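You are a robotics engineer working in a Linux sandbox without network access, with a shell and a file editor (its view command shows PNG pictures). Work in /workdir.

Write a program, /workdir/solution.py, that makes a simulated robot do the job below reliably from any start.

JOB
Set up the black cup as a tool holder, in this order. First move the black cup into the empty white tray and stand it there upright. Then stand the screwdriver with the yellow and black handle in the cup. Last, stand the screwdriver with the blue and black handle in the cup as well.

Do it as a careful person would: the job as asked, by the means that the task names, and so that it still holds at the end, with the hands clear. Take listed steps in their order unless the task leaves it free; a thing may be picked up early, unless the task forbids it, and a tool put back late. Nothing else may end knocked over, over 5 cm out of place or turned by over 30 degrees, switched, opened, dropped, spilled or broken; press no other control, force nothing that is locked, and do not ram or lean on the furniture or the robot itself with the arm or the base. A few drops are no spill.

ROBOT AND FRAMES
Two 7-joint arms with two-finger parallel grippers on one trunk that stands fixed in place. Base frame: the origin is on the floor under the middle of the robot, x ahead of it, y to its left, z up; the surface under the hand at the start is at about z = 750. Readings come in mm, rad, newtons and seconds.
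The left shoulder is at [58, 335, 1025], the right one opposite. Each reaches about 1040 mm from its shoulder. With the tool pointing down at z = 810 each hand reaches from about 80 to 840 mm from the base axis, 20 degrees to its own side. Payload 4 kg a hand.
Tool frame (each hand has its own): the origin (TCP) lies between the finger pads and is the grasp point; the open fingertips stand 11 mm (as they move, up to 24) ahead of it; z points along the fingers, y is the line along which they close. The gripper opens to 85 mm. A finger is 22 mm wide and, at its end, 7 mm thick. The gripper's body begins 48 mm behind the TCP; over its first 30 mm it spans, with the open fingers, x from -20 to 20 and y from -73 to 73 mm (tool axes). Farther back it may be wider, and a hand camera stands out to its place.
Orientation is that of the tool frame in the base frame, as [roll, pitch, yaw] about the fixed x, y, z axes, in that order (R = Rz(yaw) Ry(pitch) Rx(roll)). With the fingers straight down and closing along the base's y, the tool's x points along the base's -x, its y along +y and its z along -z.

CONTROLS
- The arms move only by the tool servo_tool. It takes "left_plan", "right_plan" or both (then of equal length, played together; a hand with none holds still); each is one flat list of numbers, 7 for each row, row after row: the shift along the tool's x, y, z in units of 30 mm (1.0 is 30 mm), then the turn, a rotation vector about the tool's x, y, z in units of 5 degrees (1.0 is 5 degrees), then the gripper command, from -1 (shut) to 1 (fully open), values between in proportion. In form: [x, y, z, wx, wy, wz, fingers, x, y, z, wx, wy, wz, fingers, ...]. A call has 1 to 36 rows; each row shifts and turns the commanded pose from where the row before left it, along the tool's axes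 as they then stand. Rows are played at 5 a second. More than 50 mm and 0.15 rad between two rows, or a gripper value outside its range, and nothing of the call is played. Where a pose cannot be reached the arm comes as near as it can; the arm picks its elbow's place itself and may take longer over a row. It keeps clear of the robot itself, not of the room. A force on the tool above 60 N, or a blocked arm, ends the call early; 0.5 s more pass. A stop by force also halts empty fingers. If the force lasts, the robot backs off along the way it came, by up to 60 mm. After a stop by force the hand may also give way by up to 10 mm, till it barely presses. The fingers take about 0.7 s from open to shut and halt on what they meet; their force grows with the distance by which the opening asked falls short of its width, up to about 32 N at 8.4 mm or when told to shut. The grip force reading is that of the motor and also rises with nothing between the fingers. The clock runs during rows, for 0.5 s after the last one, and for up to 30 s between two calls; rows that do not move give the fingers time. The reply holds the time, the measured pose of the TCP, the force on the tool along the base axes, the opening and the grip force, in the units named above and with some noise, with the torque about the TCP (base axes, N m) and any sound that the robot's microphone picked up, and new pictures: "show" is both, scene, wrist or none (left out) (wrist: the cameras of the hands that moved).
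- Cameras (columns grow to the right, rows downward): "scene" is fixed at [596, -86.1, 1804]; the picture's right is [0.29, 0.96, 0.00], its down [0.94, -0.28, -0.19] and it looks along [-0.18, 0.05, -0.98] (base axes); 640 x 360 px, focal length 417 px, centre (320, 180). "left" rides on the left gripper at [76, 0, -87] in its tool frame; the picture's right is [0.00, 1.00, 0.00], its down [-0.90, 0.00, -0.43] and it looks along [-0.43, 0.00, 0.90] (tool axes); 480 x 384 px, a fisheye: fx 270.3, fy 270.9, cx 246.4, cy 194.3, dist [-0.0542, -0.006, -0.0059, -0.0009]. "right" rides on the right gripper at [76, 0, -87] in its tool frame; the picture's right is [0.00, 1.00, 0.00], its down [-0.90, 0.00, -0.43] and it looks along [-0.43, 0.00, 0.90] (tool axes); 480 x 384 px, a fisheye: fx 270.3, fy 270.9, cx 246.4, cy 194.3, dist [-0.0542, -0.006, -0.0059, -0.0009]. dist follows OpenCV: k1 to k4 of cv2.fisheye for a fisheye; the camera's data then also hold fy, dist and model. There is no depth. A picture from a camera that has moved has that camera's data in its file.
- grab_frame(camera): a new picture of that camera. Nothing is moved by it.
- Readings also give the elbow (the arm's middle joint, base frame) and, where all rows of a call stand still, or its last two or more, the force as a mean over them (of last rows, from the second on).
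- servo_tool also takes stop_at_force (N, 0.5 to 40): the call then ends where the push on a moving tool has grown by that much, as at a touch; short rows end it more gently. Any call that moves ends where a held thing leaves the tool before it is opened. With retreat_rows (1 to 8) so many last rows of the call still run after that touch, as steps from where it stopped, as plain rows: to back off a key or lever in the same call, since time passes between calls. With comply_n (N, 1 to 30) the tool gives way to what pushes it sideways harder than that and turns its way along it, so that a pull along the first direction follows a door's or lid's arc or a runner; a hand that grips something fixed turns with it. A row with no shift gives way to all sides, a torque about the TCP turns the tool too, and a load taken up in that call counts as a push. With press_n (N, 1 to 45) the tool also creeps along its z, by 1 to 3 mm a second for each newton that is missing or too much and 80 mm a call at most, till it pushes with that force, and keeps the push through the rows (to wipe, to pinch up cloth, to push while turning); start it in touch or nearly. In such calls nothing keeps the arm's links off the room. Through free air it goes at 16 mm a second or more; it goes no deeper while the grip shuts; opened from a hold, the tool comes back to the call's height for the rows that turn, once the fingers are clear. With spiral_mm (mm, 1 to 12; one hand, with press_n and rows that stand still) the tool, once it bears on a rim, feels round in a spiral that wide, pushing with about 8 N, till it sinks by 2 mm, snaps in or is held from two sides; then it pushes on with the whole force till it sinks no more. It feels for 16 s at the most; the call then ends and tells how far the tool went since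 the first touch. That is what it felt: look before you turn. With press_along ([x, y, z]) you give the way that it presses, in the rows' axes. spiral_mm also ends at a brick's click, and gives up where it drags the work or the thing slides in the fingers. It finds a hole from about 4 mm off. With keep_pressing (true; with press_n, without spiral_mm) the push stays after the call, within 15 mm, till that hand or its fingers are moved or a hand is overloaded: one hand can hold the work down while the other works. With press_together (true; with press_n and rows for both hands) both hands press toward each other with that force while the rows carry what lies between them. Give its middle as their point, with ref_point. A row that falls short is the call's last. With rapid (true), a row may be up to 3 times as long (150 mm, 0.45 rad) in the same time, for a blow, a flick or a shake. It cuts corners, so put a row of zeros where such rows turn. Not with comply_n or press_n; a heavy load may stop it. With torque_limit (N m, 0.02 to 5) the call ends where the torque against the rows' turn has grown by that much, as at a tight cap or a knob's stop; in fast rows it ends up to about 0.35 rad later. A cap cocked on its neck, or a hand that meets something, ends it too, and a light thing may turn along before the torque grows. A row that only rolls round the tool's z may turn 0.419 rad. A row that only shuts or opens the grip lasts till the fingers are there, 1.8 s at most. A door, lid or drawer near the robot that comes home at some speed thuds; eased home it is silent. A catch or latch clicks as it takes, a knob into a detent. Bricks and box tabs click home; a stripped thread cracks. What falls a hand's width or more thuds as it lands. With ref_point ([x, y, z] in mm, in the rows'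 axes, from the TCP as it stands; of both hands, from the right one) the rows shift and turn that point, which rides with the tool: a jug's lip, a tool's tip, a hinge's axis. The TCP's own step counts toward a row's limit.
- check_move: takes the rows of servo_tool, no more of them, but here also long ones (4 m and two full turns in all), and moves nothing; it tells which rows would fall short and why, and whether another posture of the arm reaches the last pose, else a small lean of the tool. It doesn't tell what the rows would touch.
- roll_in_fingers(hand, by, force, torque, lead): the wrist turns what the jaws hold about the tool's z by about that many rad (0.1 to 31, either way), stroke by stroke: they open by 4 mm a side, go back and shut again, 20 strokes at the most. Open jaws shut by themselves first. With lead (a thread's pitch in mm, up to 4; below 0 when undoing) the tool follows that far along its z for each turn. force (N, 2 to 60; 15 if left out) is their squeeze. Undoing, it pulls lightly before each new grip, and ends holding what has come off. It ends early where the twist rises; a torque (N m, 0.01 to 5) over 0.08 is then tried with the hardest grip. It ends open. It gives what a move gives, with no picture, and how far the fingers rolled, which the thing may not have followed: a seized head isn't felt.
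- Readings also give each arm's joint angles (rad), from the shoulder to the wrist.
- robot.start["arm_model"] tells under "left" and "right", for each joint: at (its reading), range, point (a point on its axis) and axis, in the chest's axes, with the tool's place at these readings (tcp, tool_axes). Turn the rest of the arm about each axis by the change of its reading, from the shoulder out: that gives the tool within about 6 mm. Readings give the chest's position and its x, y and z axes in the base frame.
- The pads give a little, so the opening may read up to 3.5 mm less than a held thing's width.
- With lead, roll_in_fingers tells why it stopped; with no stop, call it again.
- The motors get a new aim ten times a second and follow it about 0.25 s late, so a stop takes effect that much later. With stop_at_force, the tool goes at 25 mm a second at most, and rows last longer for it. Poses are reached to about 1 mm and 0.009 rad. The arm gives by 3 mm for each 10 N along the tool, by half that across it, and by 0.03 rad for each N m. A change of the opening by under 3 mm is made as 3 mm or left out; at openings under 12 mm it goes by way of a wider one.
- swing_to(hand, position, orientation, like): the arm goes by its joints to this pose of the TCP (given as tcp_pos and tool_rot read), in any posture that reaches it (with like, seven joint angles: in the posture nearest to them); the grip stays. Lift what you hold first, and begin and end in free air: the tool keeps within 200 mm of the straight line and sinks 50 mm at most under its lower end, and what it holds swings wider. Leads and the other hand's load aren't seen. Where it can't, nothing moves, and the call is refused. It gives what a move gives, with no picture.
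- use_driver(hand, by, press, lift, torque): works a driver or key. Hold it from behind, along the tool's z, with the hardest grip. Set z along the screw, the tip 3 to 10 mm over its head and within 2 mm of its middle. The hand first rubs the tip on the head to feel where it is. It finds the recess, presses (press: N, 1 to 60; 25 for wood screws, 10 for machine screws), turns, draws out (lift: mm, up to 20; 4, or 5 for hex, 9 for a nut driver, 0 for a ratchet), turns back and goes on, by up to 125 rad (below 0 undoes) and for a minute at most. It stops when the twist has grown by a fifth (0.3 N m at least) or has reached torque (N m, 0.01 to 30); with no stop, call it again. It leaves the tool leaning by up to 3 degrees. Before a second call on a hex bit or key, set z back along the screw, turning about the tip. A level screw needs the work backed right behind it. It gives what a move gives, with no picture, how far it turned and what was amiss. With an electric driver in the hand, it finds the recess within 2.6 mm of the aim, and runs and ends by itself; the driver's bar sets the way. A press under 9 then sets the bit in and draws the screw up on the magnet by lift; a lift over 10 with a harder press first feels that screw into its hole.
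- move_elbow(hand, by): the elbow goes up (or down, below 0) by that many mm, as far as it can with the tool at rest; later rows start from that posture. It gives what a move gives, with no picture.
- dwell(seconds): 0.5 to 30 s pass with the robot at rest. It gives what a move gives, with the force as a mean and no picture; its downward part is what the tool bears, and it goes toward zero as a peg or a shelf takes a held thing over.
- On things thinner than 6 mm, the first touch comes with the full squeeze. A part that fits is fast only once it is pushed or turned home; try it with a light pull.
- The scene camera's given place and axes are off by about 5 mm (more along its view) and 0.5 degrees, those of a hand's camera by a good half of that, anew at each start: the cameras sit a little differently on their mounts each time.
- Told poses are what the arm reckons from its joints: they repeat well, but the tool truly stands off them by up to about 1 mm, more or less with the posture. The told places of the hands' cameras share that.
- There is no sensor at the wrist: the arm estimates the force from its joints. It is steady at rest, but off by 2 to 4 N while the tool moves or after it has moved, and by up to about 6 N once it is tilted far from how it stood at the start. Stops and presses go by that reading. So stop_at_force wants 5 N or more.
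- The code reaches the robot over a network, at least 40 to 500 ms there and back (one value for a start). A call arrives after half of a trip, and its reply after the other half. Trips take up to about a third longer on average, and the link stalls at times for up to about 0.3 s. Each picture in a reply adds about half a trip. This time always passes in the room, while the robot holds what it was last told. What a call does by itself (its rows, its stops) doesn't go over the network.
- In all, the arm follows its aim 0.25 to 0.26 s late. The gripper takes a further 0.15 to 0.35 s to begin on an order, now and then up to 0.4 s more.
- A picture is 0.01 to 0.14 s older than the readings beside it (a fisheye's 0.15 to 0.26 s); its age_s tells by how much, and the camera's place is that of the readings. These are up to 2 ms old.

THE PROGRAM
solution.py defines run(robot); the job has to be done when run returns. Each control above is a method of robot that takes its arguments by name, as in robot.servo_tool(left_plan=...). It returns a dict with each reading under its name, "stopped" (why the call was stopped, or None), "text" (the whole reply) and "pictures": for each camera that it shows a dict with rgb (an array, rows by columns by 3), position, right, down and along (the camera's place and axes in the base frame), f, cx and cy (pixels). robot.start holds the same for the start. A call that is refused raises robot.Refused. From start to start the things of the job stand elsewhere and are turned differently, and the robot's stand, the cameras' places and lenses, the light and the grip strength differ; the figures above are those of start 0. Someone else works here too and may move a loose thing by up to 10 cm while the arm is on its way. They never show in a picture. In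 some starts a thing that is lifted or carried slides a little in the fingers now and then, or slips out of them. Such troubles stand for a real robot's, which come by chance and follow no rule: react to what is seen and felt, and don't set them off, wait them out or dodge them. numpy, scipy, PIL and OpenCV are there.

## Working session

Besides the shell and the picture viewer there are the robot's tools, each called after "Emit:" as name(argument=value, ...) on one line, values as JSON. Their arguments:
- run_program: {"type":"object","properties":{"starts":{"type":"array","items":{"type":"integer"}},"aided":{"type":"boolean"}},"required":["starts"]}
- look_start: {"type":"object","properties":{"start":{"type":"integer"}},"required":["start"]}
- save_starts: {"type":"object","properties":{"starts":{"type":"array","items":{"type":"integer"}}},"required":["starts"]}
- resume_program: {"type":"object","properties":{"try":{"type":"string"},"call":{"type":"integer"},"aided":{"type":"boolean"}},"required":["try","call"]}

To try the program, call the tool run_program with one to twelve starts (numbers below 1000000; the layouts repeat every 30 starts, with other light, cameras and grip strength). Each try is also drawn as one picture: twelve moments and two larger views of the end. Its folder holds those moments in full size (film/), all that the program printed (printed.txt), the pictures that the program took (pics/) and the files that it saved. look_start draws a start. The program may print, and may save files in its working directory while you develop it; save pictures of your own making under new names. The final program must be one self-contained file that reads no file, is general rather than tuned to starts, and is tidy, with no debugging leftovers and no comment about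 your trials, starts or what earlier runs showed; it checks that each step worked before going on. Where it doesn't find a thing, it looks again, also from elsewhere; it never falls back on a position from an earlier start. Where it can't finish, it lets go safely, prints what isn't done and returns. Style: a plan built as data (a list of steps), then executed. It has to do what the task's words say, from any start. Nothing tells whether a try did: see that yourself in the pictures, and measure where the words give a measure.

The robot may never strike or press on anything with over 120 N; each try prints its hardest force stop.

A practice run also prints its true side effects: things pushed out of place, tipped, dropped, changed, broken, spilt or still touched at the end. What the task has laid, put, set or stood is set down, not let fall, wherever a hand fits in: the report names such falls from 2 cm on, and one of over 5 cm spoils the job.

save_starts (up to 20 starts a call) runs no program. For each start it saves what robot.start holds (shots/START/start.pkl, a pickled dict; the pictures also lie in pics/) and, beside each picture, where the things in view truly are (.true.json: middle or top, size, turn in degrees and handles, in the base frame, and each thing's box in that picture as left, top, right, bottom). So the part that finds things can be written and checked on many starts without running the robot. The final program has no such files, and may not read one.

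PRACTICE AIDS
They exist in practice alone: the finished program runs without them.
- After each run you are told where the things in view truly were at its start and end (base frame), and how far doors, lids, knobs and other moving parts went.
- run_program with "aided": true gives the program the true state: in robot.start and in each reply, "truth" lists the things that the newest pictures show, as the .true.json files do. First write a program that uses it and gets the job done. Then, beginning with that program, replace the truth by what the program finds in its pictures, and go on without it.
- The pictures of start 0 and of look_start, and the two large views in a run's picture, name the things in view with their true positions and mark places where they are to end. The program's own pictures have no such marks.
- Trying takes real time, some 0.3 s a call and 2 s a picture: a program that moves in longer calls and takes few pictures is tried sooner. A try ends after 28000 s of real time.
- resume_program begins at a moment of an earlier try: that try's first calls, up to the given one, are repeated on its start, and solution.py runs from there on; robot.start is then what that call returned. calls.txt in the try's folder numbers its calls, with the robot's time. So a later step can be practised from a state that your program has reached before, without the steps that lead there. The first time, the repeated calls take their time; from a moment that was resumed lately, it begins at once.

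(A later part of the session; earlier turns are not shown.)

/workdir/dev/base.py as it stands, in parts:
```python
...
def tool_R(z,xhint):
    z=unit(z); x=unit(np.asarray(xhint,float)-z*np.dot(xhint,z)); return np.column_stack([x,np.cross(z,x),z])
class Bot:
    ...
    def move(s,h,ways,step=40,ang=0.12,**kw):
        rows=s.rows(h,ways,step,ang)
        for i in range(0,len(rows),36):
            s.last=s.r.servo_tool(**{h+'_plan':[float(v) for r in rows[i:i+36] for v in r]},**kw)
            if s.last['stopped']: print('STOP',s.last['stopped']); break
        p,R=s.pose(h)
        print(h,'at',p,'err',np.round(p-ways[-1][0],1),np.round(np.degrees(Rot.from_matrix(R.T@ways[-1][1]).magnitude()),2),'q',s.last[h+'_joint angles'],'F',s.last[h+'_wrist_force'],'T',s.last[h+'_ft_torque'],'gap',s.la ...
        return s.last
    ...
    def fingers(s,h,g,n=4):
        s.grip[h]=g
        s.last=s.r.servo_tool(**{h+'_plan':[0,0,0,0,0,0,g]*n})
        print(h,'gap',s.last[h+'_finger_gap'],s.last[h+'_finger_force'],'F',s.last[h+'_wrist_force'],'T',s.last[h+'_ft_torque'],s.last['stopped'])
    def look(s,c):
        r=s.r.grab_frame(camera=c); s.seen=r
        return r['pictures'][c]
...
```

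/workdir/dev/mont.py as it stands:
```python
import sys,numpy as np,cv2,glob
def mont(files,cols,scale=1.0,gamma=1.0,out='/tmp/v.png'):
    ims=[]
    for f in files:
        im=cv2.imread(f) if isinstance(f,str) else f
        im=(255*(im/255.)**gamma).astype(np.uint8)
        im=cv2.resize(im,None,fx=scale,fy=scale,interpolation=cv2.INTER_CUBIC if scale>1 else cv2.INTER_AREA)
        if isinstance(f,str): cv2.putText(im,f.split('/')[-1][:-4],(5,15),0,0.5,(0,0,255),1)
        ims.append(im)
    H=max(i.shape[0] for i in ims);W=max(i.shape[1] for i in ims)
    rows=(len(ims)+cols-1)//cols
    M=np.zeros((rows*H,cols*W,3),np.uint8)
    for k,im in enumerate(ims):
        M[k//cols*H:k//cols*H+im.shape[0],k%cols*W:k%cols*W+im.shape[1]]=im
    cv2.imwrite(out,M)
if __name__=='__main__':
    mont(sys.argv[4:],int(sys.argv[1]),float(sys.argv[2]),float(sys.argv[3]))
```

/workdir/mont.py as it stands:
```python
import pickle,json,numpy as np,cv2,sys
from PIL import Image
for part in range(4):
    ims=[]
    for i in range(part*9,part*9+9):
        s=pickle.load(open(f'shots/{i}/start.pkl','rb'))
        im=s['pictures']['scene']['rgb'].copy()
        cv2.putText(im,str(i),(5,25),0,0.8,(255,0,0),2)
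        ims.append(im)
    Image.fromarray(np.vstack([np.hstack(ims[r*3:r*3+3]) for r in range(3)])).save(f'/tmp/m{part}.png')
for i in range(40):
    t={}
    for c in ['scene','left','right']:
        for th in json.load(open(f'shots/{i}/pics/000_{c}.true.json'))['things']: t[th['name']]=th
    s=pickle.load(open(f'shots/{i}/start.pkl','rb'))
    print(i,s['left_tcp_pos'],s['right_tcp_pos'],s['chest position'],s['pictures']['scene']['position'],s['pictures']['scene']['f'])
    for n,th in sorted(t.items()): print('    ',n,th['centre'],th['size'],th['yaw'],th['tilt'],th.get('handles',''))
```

View /tmp/v.png

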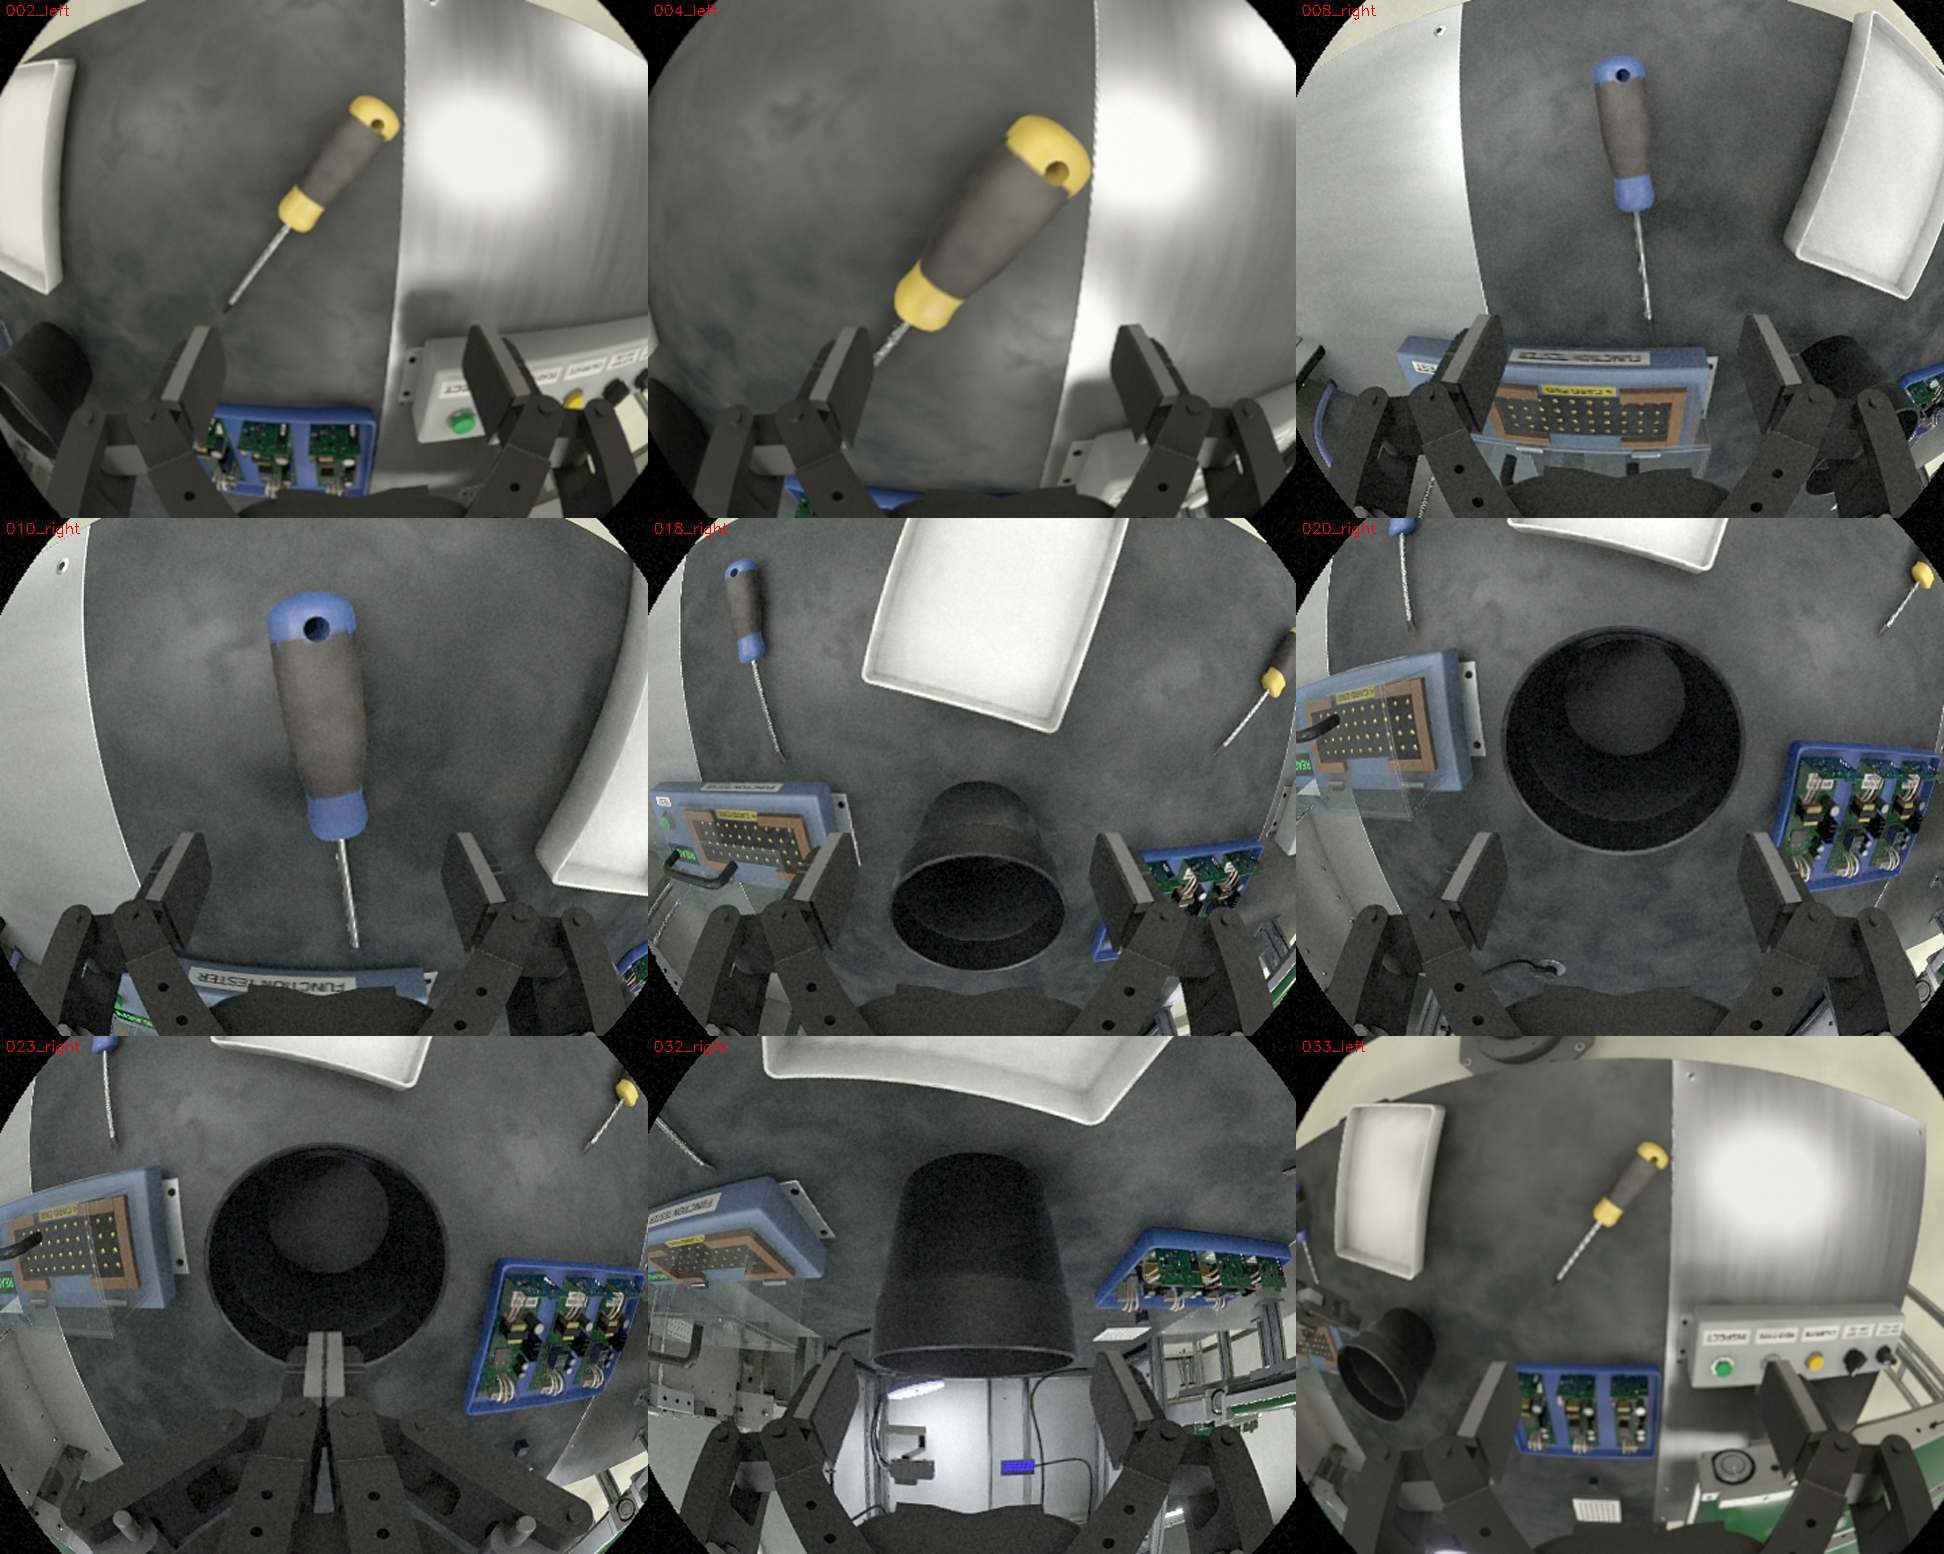

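```bash
cd /workdir; cat > dev/cam.py <<'E'
import numpy as np, cv2, json
def load(path):
    p=json.load(open(path[:-4]+'.json')); p={k:(np.array(v) if isinstance(v,list) else v) for k,v in p.items()}
    p['rgb']=cv2.imread(path)[:,:,::-1].copy(); return p
def project(p,X):
    d=np.asarray(X,float)-p['position']
    x,y,z=d@p['right'],d@p['down'],d@p['along']
    if p.get('model')=='fisheye':
        r=np.hypot(x,y)+1e-9; th=np.arctan2(r,z); k=p['dist']; t2=th*th
        s=th*(1+t2*(k[0]+t2*(k[1]+t2*(k[2]+t2*k[3]))))/r
        return np.stack([p['cx']+p['f']*x*s,p['cy']+p['fy']*y*s],-1)
    return np.stack([p['cx']+p['f']*x/z,p['cy']+p['f']*y/z],-1)
def plane(p,o,a,b,ra,rb,res):
    A,B=np.meshgrid(np.arange(*ra,res),np.arange(*rb,res))
    uv=project(p,np.asarray(o)+A[...,None]*np.asarray(a)+B[...,None]*np.asarray(b)).astype(np.float32)
    return cv2.remap(p['rgb'],uv[...,0],uv[...,1],cv2.INTER_CUBIC)
E
cat > /tmp/a.py <<'E'
import sys; sys.path.insert(0,'/workdir/dev')
from cam import *; from mont import mont
d='/workdir/runs/004_start0/pics/'
ims=[]
for f,c,yaw in [('002_left',(506,297,765),-37),('004_left',(506,297,765),-37),('008_right',(491,-217,765),7),('010_right',(491,-217,765),7)]:
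    a=np.array([np.cos(np.radians(yaw)),np.sin(np.radians(yaw)),0]); b=np.cross(a,[0,0,1])
    im=plane(load(d+f+'.png'),c,a,b,(-120,120),(-30,30),0.25)[:,:,::-1].copy()
    im=(255*(im/255.)**.6).astype(np.uint8)
    for k in range(-120,120,10): cv2.line(im,((k+120)*4,0),((k+120)*4,20),(0,0,255)); cv2.putText(im,str(k),((k+120)*4,32),0,0.35,(0,0,255))
    for k in range(-30,30,5): cv2.line(im,(0,(k+30)*4),(12,(k+30)*4),(0,0,255))
    ims.append(im)
top=np.vstack([np.hstack(ims[:2]),np.hstack(ims[2:])])
ims=[]
for f in ['032_right','018_right','020_right']:
    p=load(d+f+'.png'); im=cv2.resize((255*(p['rgb'][:,:,::-1]/255.)**.5).astype(np.uint8),None,fx=3,fy=3,interpolation=cv2.INTER_CUBIC)
    t=np.linspace(0,2*np.pi,50)
    for r,z in [(65,875),(62,840),(48,750)]:
        uv=project(p,np.stack([669+r*np.cos(t),-11+r*np.sin(t),z+0*t],-1))
        for u,v in uv: cv2.circle(im,(int(u*3+1),int(v*3+1)),1,(0,0,255),-1)
    ims.append(im[200:1050,400:1040])
cv2.imwrite('/tmp/v.png',np.vstack([top,np.hstack(ims)]))
E
python3 /tmp/a.py
```

```text
(no output)
```

View /tmp/v.png

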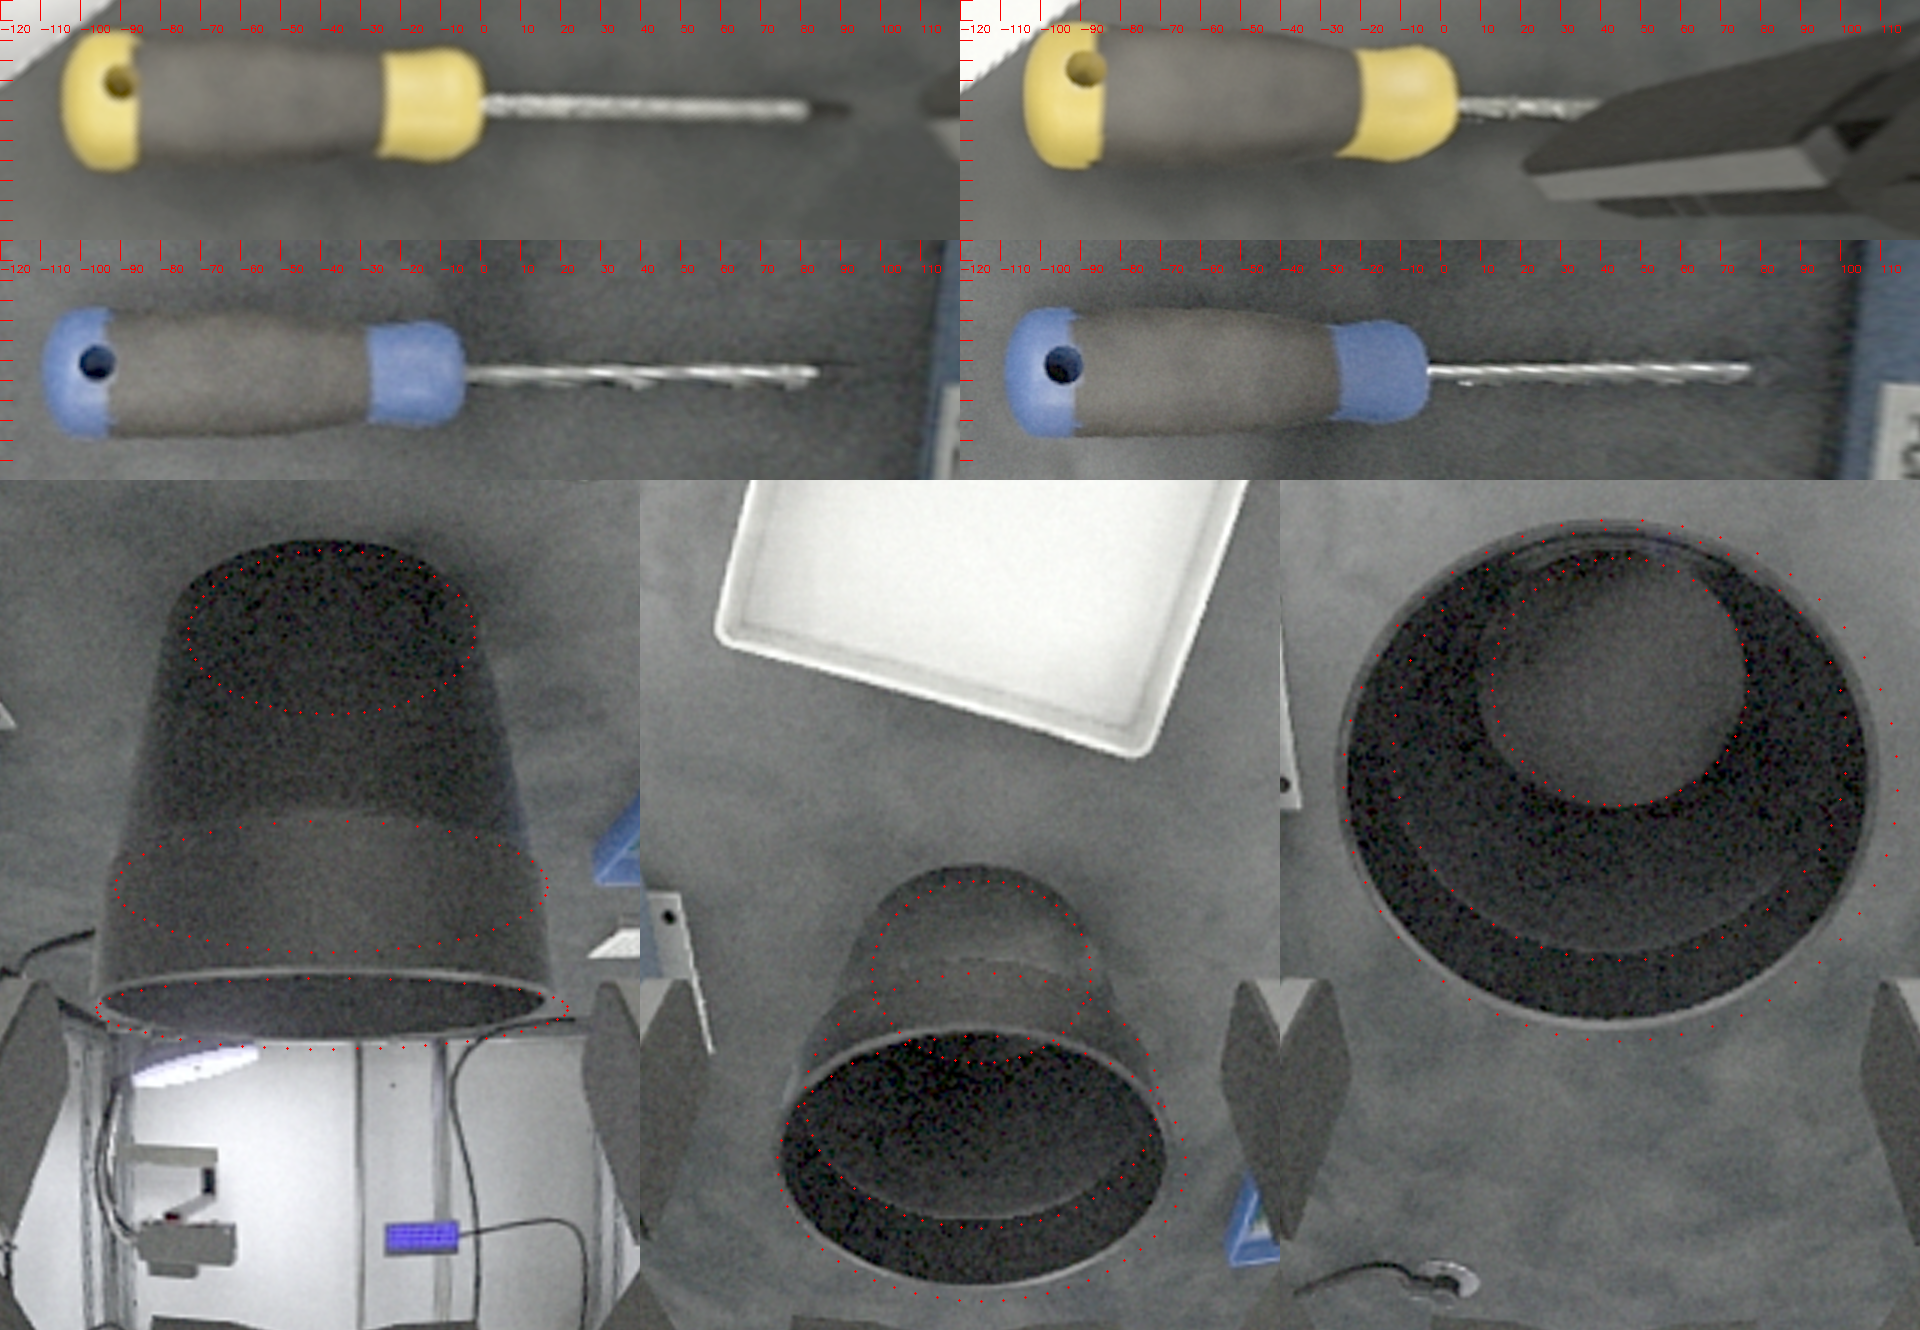

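```bash
cd /workdir; cat > dev/e2.py <<'E'
def swing(b,h,p,R,like=None):
    kw={} if like is None else {'like':list(like)}
    t=b.last['time_s']; q=np.array(b.last[h+'_joint angles'])
    try:
        b.last=b.r.swing_to(hand=h,position=[float(v) for v in p],orientation=[float(v) for v in Rot.from_matrix(R).as_euler('xyz')],**kw)
        print('swing',h,b.last['time_s']-t,'s',q,'->',b.last[h+'_joint angles'],b.last[h+'_tcp_pos'],b.last['stopped'],b.last['text'].split('\n')[0], [k for k in b.last if k not in b.r.start])
    except b.r.Refused as e: print('refused',e)
def run(robot):
    b=Bot(robot)
    D=tool_R([0,0,-1],[-1,0,0])
    b.move('left',[(np.array([430,200,1050]),D)])
    swing(b,'right',[430,-40,1150],tool_R([0,1,0.3],[0,0,1]))
    b.look('right'); b.look('scene')
    b.fingers('left',-0.27); b.look('right')
    swing(b,'left',[430,200,1050],tool_R([0,0,-1],[0,-1,0])); b.look('right')
    b.fingers('left',-1); b.look('right')
    b.fingers('left',1); b.look('right')
    swing(b,'left',[430,200,1050],tool_R([0,0,-1],[1,0,0])); b.look('right')
    swing(b,'left',[430,200,1050],tool_R([0,0,-1],[0,1,0])); b.look('right')
    swing(b,'right',[400,-400,1100],tool_R([0.5,-0.3,-0.7],[-1,0,0])); b.look('right')
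    swing(b,'right',[350,-200,1200],tool_R([0.5,-0.3,-0.7],[-1,0,0])); b.look('right')
    swing(b,'left',[400,400,1100],tool_R([0.5,0.3,-0.7],[-1,0,0])); b.look('left')
    swing(b,'left',[400,150,1200],tool_R([0.6,0,-0.6],[-1,0,0])); b.look('left')
E
cat dev/base.py dev/e2.py > solution.py
```

```text
(no output)
```

Emit:
run_program(starts=[15], aided=true)

```text
start 15: the program ran to its end; ended at 55 s after 24 calls; force stops 0; side effects: none; picture: runs/005_start15/film.png
truly, at the start (base frame, mm): cup middle [857.0, -94.0, 813.0], turned 179.0 degrees; parts tray middle [317.0, 31.0, 765.0], turned -34.0 degrees; cross screwdriver middle [354.0, 324.0, 765.0], turned 74.0 degrees; flat screwdriver middle [340.0, -228.0, 765.0], turned 70.0 degrees; tester hood middle [573.0, -215.0, 837.0], turned to -0.0 degrees (shut 0.0, open 92.0); test button middle [555.0, -360.0, 794.0], slid to -0.0 (shut 0.0, open 3.0)
truly, at the end (base frame, mm): cup middle [857.0, -94.0, 813.0], turned 179.0 degrees; parts tray middle [317.0, 31.0, 765.0], turned -34.0 degrees; cross screwdriver middle [354.0, 324.0, 765.0], turned 74.0 degrees; flat screwdriver middle [340.0, -228.0, 765.0], turned 70.0 degrees; tester hood middle [573.0, -215.0, 837.0], turned to -0.0 degrees (shut 0.0, open 92.0)
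truly, parts that move: tester hood turns from 0 (shut) to 92 (open) degrees: -0 at the start, -0 to -0 on the way, -0 at the end; test button slides from 0 (shut) to 3 (open) mm: -0 at the start, -0 to -0 on the way, -0 at the end; inspect button slides from 0 (shut) to 3 (open) mm: -0 at the start, -0 to -0 on the way, -0 at the end; back belt switch turns from -50 (shut) to 50 (open) degrees: 0 at the start, 0 to 0 on the way, 0 at the end; belt speed dial turns from -90 (shut) to 90 (open) degrees: 0 at the start, 0 to 0 on the way, 0 at the end; main switch turns from 0 (shut) to 90 (open) degrees: 90 at the start, 90 to 90 on the way, 90 at the end; read code button slides from 0 (shut) to 3 (open) mm: -0 at the start, -0 to -0 on the way, -0 at the end; calibrate button slides from 0 (shut) to 3 (open) mm: -0 at the start, -0 to -0 on the way, -0 at the end
left at [ 429.9  200.5 1049.9] err [-0.1  0.5 -0.1] 0.13 q [0.314, 0.209, -0.024, 1.611, 0.003, 1.321, 2.805] F [0.1, -0.6, -0.3] T [0.13, -0.08, 0.04] gap 85.1 0.0
refused it found no way there; nothing moved
left gap 30.8 0.0 F [0.7, 0.1, -0.3] T [0.03, -0.07, 0.0] None
swing left 5.6 s [ 0.314  0.213 -0.024  1.606  0.003  1.328  2.805] -> [0.555, 0.211, 0.276, 1.614, -0.058, 1.328, 1.302] [430.2, 200.0, 1049.8] None time_s: 10.7 []
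left gap 0.0 23.3 F [1.0, -0.5, 0.5] T [0.16, -0.03, 0.03] None
left gap 85.1 0.0 F [1.0, -0.5, 0.7] T [0.18, -0.03, 0.02] None
swing left 5.699999999999999 s [ 0.555  0.211  0.276  1.614 -0.058  1.328  1.302] -> [0.738, 0.218, 0.51, 1.621, -0.11, 1.332, -0.215] [429.9, 200.2, 1050.0] None time_s: 21.4 []
swing left 5.700000000000003 s [ 0.738  0.218  0.51   1.621 -0.11   1.332 -0.215] -> [0.895, 0.237, 0.719, 1.625, -0.162, 1.34, -1.724] [430.3, 200.4, 1050.0] None time_s: 27.1 []
swing right 4.5 s [-0.237  0.208 -0.726  1.487  0.138  1.499  2.653] -> [1.033, -0.408, 0.527, 2.173, 0.908, 1.11, 2.417] [400.1, -399.8, 1100.0] None time_s: 31.6 []
swing right 2.799999999999997 s [ 1.033 -0.408  0.527  2.173  0.908  1.11   2.417] -> [1.201, -0.129, 0.091, 1.716, 0.709, 1.609, 2.161] [350.1, -200.0, 1199.6] None time_s: 34.4 []
swing left 6.5 s [ 0.895  0.237  0.719  1.625 -0.161  1.342 -1.724] -> [-1.164, -0.538, -0.703, 2.147, -0.382, 0.737, -2.414] [399.7, 399.9, 1099.9] None time_s: 40.9 []
swing left 13.5 s [-1.164 -0.538 -0.703  2.147 -0.382  0.737 -2.414] -> [1.464, -0.262, 0.344, 1.862, 0.836, 1.236, 1.859] [400.1, 149.9, 1199.4] None time_s: 54.4 []
```

```bash
cd /workdir/runs/005_start15/pics; ls; python3 /workdir/dev/mont.py 3 1.3 0.7 $(ls *.png | tail -6)
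```

```text
000_left.json
000_left.png
000_right.json
000_right.png
000_scene.json
000_scene.png
003_right.json
003_right.png
004_scene.json
004_scene.png
006_right.json
006_right.png
009_right.json
009_right.png
011_right.json
011_right.png
014_right.json
014_right.png
017_right.json
017_right.png
020_right.json
020_right.png
022_right.json
022_right.png
025_right.json
025_right.png
028_left.json
028_left.png
031_left.json
031_left.png
```

View /tmp/v.png

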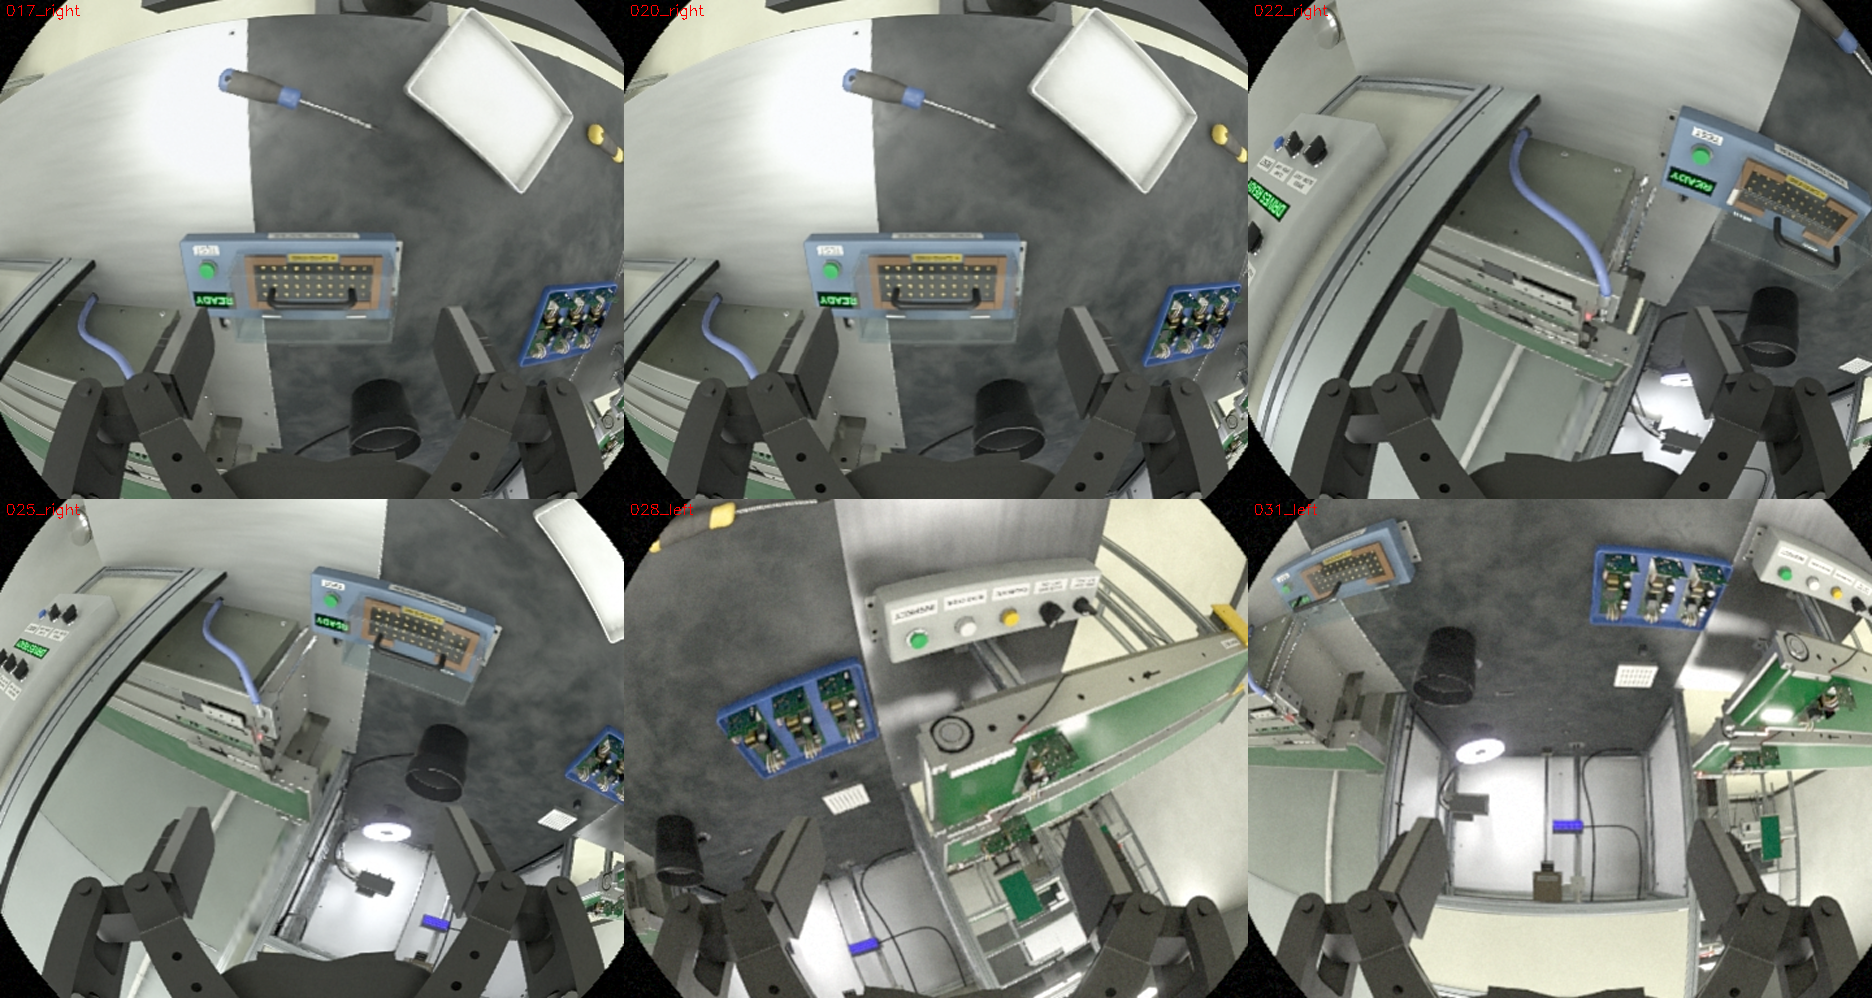

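```bash
cd /workdir; cat >> dev/cam.py <<'E'
def ray(p,u,v):
    if p.get('model')=='fisheye':
        x,y=(u-p['cx'])/p['f'],(v-p['cy'])/p['fy']; rd=np.hypot(x,y); th=rd; k=p['dist']
        for _ in range(20):
            t2=th*th; th=rd/(1+t2*(k[0]+t2*(k[1]+t2*(k[2]+t2*k[3]))))
        d=np.array([x/rd*np.sin(th),y/rd*np.sin(th),np.cos(th)])
    else: d=np.array([(u-p['cx'])/p['f'],(v-p['cy'])/p['f'],1])
    d=d[0]*p['right']+d[1]*p['down']+d[2]*p['along']; return d/np.linalg.norm(d)
def tri(obs):
    A=np.zeros((3,3));b=np.zeros(3)
    for p,u,v in obs:
        d=ray(p,u,v); M=np.eye(3)-np.outer(d,d); A+=M; b+=M@p['position']
    X=np.linalg.solve(A,b); return X.round(0),[round(float(np.linalg.norm(project(p,X)-[u,v])),1) for p,u,v in obs]
def onz(p,u,v,z):
    d=ray(p,u,v); return (p['position']+d*(z-p['position'][2])/d[2]).round(0)
E
cat > /tmp/a.py <<'E'
import sys; sys.path.insert(0,'/workdir/dev')
from cam import *
d='/workdir/runs/005_start15/pics/'
P={k:load(d+k+'.png') for k in ['017_right','022_right','025_right','028_left','031_left']}
org={'017_right':(0,0),'022_right':(1248,0),'025_right':(0,499),'028_left':(624,499),'031_left':(1248,499)}
def T(name,*o): print(name,*tri([(P[k],(u-org[k][0])/1.3,(v-org[k][1])/1.3) for k,u,v in o]))
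T('cab post foot',('017_right',95,262),('022_right',1541,97),('025_right',228,573))
T('cab ctl box knob',('022_right',1315,150),('025_right',63,613))
T('tester FR top',('017_right',180,250),('022_right',1675,122),('025_right',311,580))
T('tester FL top',('017_right',398,246),('025_right',497,625),('031_left',1404,528))
T('hood back L',('017_right',392,341),('025_right',467,704))
T('hood back R',('017_right',238,338),('022_right',1708,232),('025_right',340,666))
T('hose end',('022_right',1604,295),('025_right',256,703))
T('conv corner',('028_left',920,722),('031_left',1778,634))
T('conv corner top',('028_left',928,770),('031_left',1768,660))
T('green btn',('028_left',918,640),('031_left',1785,573))
print(onz(P['028_left'],(885-624)/1.3,(592-499)/1.3,750), onz(P['017_right'],247/1.3,20/1.3,750))
E
python3 /tmp/a.py
cat > dev/e2.py <<'E'
def run(robot):
    b=Bot(robot)
    D=tool_R([0,0,-1],[-1,0,0])
    b.move('left',[(np.array([450,250,1000]),D)])
    b.move('right',[(np.array([450,-200,1100]),D),(np.array([450,-60,1040]),tool_R([0,1,-0.45],[0,0,-1]))])
    b.look('right')
    b.fingers('left',-0.27); b.look('right')
    b.move('left',[(np.array([450,250,1000]),tool_R([0,0,-1],[0,-1,0]))]); b.look('right')
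    b.fingers('left',-1); b.look('right')
    b.fingers('left',1); b.look('right')
E
cat dev/base.py dev/e2.py > solution.py
```

```text
cab post foot [ 569. -595.  741.] [0.4, 0.7, 0.5]
cab ctl box knob [ 469. -739. 1017.] [3.4, 2.2]
tester FR top [ 533. -401.  772.] [0.8, 0.4, 0.8]
tester FL top [533. -96. 754.] [0.7, 3.0, 2.6]
hood back L [ 641. -105.  830.] [0.4, 0.3]
hood back R [ 638. -318.  835.] [3.1, 1.9, 3.8]
hose end [ 660. -416.  954.] [1.2, 0.9]
conv corner [614. 458. 903.] [3.3, 2.5]
conv corner top [651. 447. 937.] [1.9, 1.6]
green btn [564. 488. 815.] [0.4, 0.3]
[525. 470. 750.] [ 224. -295.  750.]
```

Emit:
run_program(starts=[0])

```text
start 0: the program ran to its end; ended at 18 s after 11 calls; force stops 0; side effects: none; picture: runs/006_start0/film.png
truly, at the start (base frame, mm): cup middle [669.0, -11.0, 813.0], turned -175.0 degrees; parts tray middle [435.0, 6.0, 765.0], turned 73.0 degrees; cross screwdriver middle [506.0, 297.0, 765.0], turned -37.0 degrees; flat screwdriver middle [491.0, -217.0, 765.0], turned 7.0 degrees
truly, at the end (base frame, mm): cup middle [669.0, -11.0, 813.0], turned -175.0 degrees; parts tray middle [435.0, 6.0, 765.0], turned 73.0 degrees; cross screwdriver middle [506.0, 297.0, 765.0], turned -37.0 degrees; flat screwdriver middle [491.0, -217.0, 765.0], turned 7.0 degrees; inspect button middle [672.0, 440.0, 808.0], slid to -0.0 (shut 0.0, open 3.0); tester hood middle [673.0, -265.0, 837.0], turned to -0.0 degrees (shut 0.0, open 92.0); read code button middle [672.0, 505.0, 808.0], slid to -0.0 (shut 0.0, open 3.0); power board middle [791.0, 255.0, 781.0], turned -92.0 degrees; power board middle [791.0, 182.0, 781.0], turned -90.0 degrees; power board middle [791.0, 328.0, 781.0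], turned -89.0 degrees; board tray middle [791.0, 255.0, 761.0], turned -90.0 degrees; plug-in relay middle [809.0, 244.0, 771.0], turned -92.0 degrees; plug-in relay middle [809.0, 318.0, 771.0], turned -89.0 degrees; calibrate button middle [672.0, 570.0, 808.0], slid to -0.0 (shut 0.0, open 3.0)
truly, parts that move: inspect button slides from 0 (shut) to 3 (open) mm: -0 at the start, -0 to -0 on the way, -0 at the end; read code button slides from 0 (shut) to 3 (open) mm: -0 at the start, -0 to -0 on the way, -0 at the end; calibrate button slides from 0 (shut) to 3 (open) mm: -0 at the start, -0 to -0 on the way, -0 at the end; tester hood turns from 0 (shut) to 92 (open) degrees: -0 at the start, -0 to -0 on the way, -0 at the end
left at [449.7 250.  999.6] err [-0.3  0.  -0.4] 0.26 q [-0.52, 0.443, -1.033, 1.682, 0.396, 1.248, 2.539] F [0.2, 0.6, 1.6] T [-0.16, 0.04, 0.12] gap 85.3 0.0
right at [ 450.   -66.5 1041.9] err [ 0.  -6.5  1.9] 4.96 q [-0.134, 1.948, -2.923, 1.991, 1.555, 1.833, 3.061] F [-0.3, 0.5, 3.4] T [-0.62, 0.01, -0.1] gap 85.3 0.1
left gap 31.3 0.0 F [0.5, 1.6, 1.2] T [-0.28, 0.11, 0.11] None
left at [ 450.   249.6 1000.3] err [ 0.  -0.4  0.3] 0.19 q [-0.279, 0.325, -0.635, 1.693, 0.202, 1.19, 1.166] F [2.1, 0.4, -0.2] T [-0.06, 0.36, 0.07] gap 31.3 0.1
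left gap 0.0 24.3 F [1.3, 0.0, -0.9] T [-0.04, 0.24, 0.07] None
left gap 85.3 0.0 F [1.3, 0.1, -0.8] T [-0.05, 0.24, 0.08] None
```

```bash
cd /workdir; cat > /tmp/a.py <<'E'
import sys,glob; sys.path.insert(0,'/workdir/dev')
from cam import *
fs=sorted(glob.glob('/workdir/runs/006_start0/pics/*right.png'))[1:]
ims=[]
for f in [fs[1],fs[2],fs[3],fs[4]]:
    p=load(f)
    im=plane(p,[450,250,1000],[1,0,0],[0,0,-1],(-125,115),(-340,40),0.5)[:,:,::-1].copy()
    im=(255*(im/255.)**.6).astype(np.uint8)
    for k in range(-120,120,20): cv2.line(im,((k+125)*2,0),((k+125)*2,760),(0,0,160) if k else (0,255,0)); cv2.putText(im,str(k),((k+125)*2,12),0,0.35,(0,255,255))
    for k in range(-340,40,20): cv2.line(im,(0,(k+340)*2),(480,(k+340)*2),(0,0,160) if k else (0,255,0));cv2.putText(im,str(k),(0,(k+340)*2),0,0.35,(0,255,255))
    ims.append(im)
cv2.imwrite('/tmp/v.png',np.hstack(ims))
E
python3 /tmp/a.py
```

```text
(no output)
```

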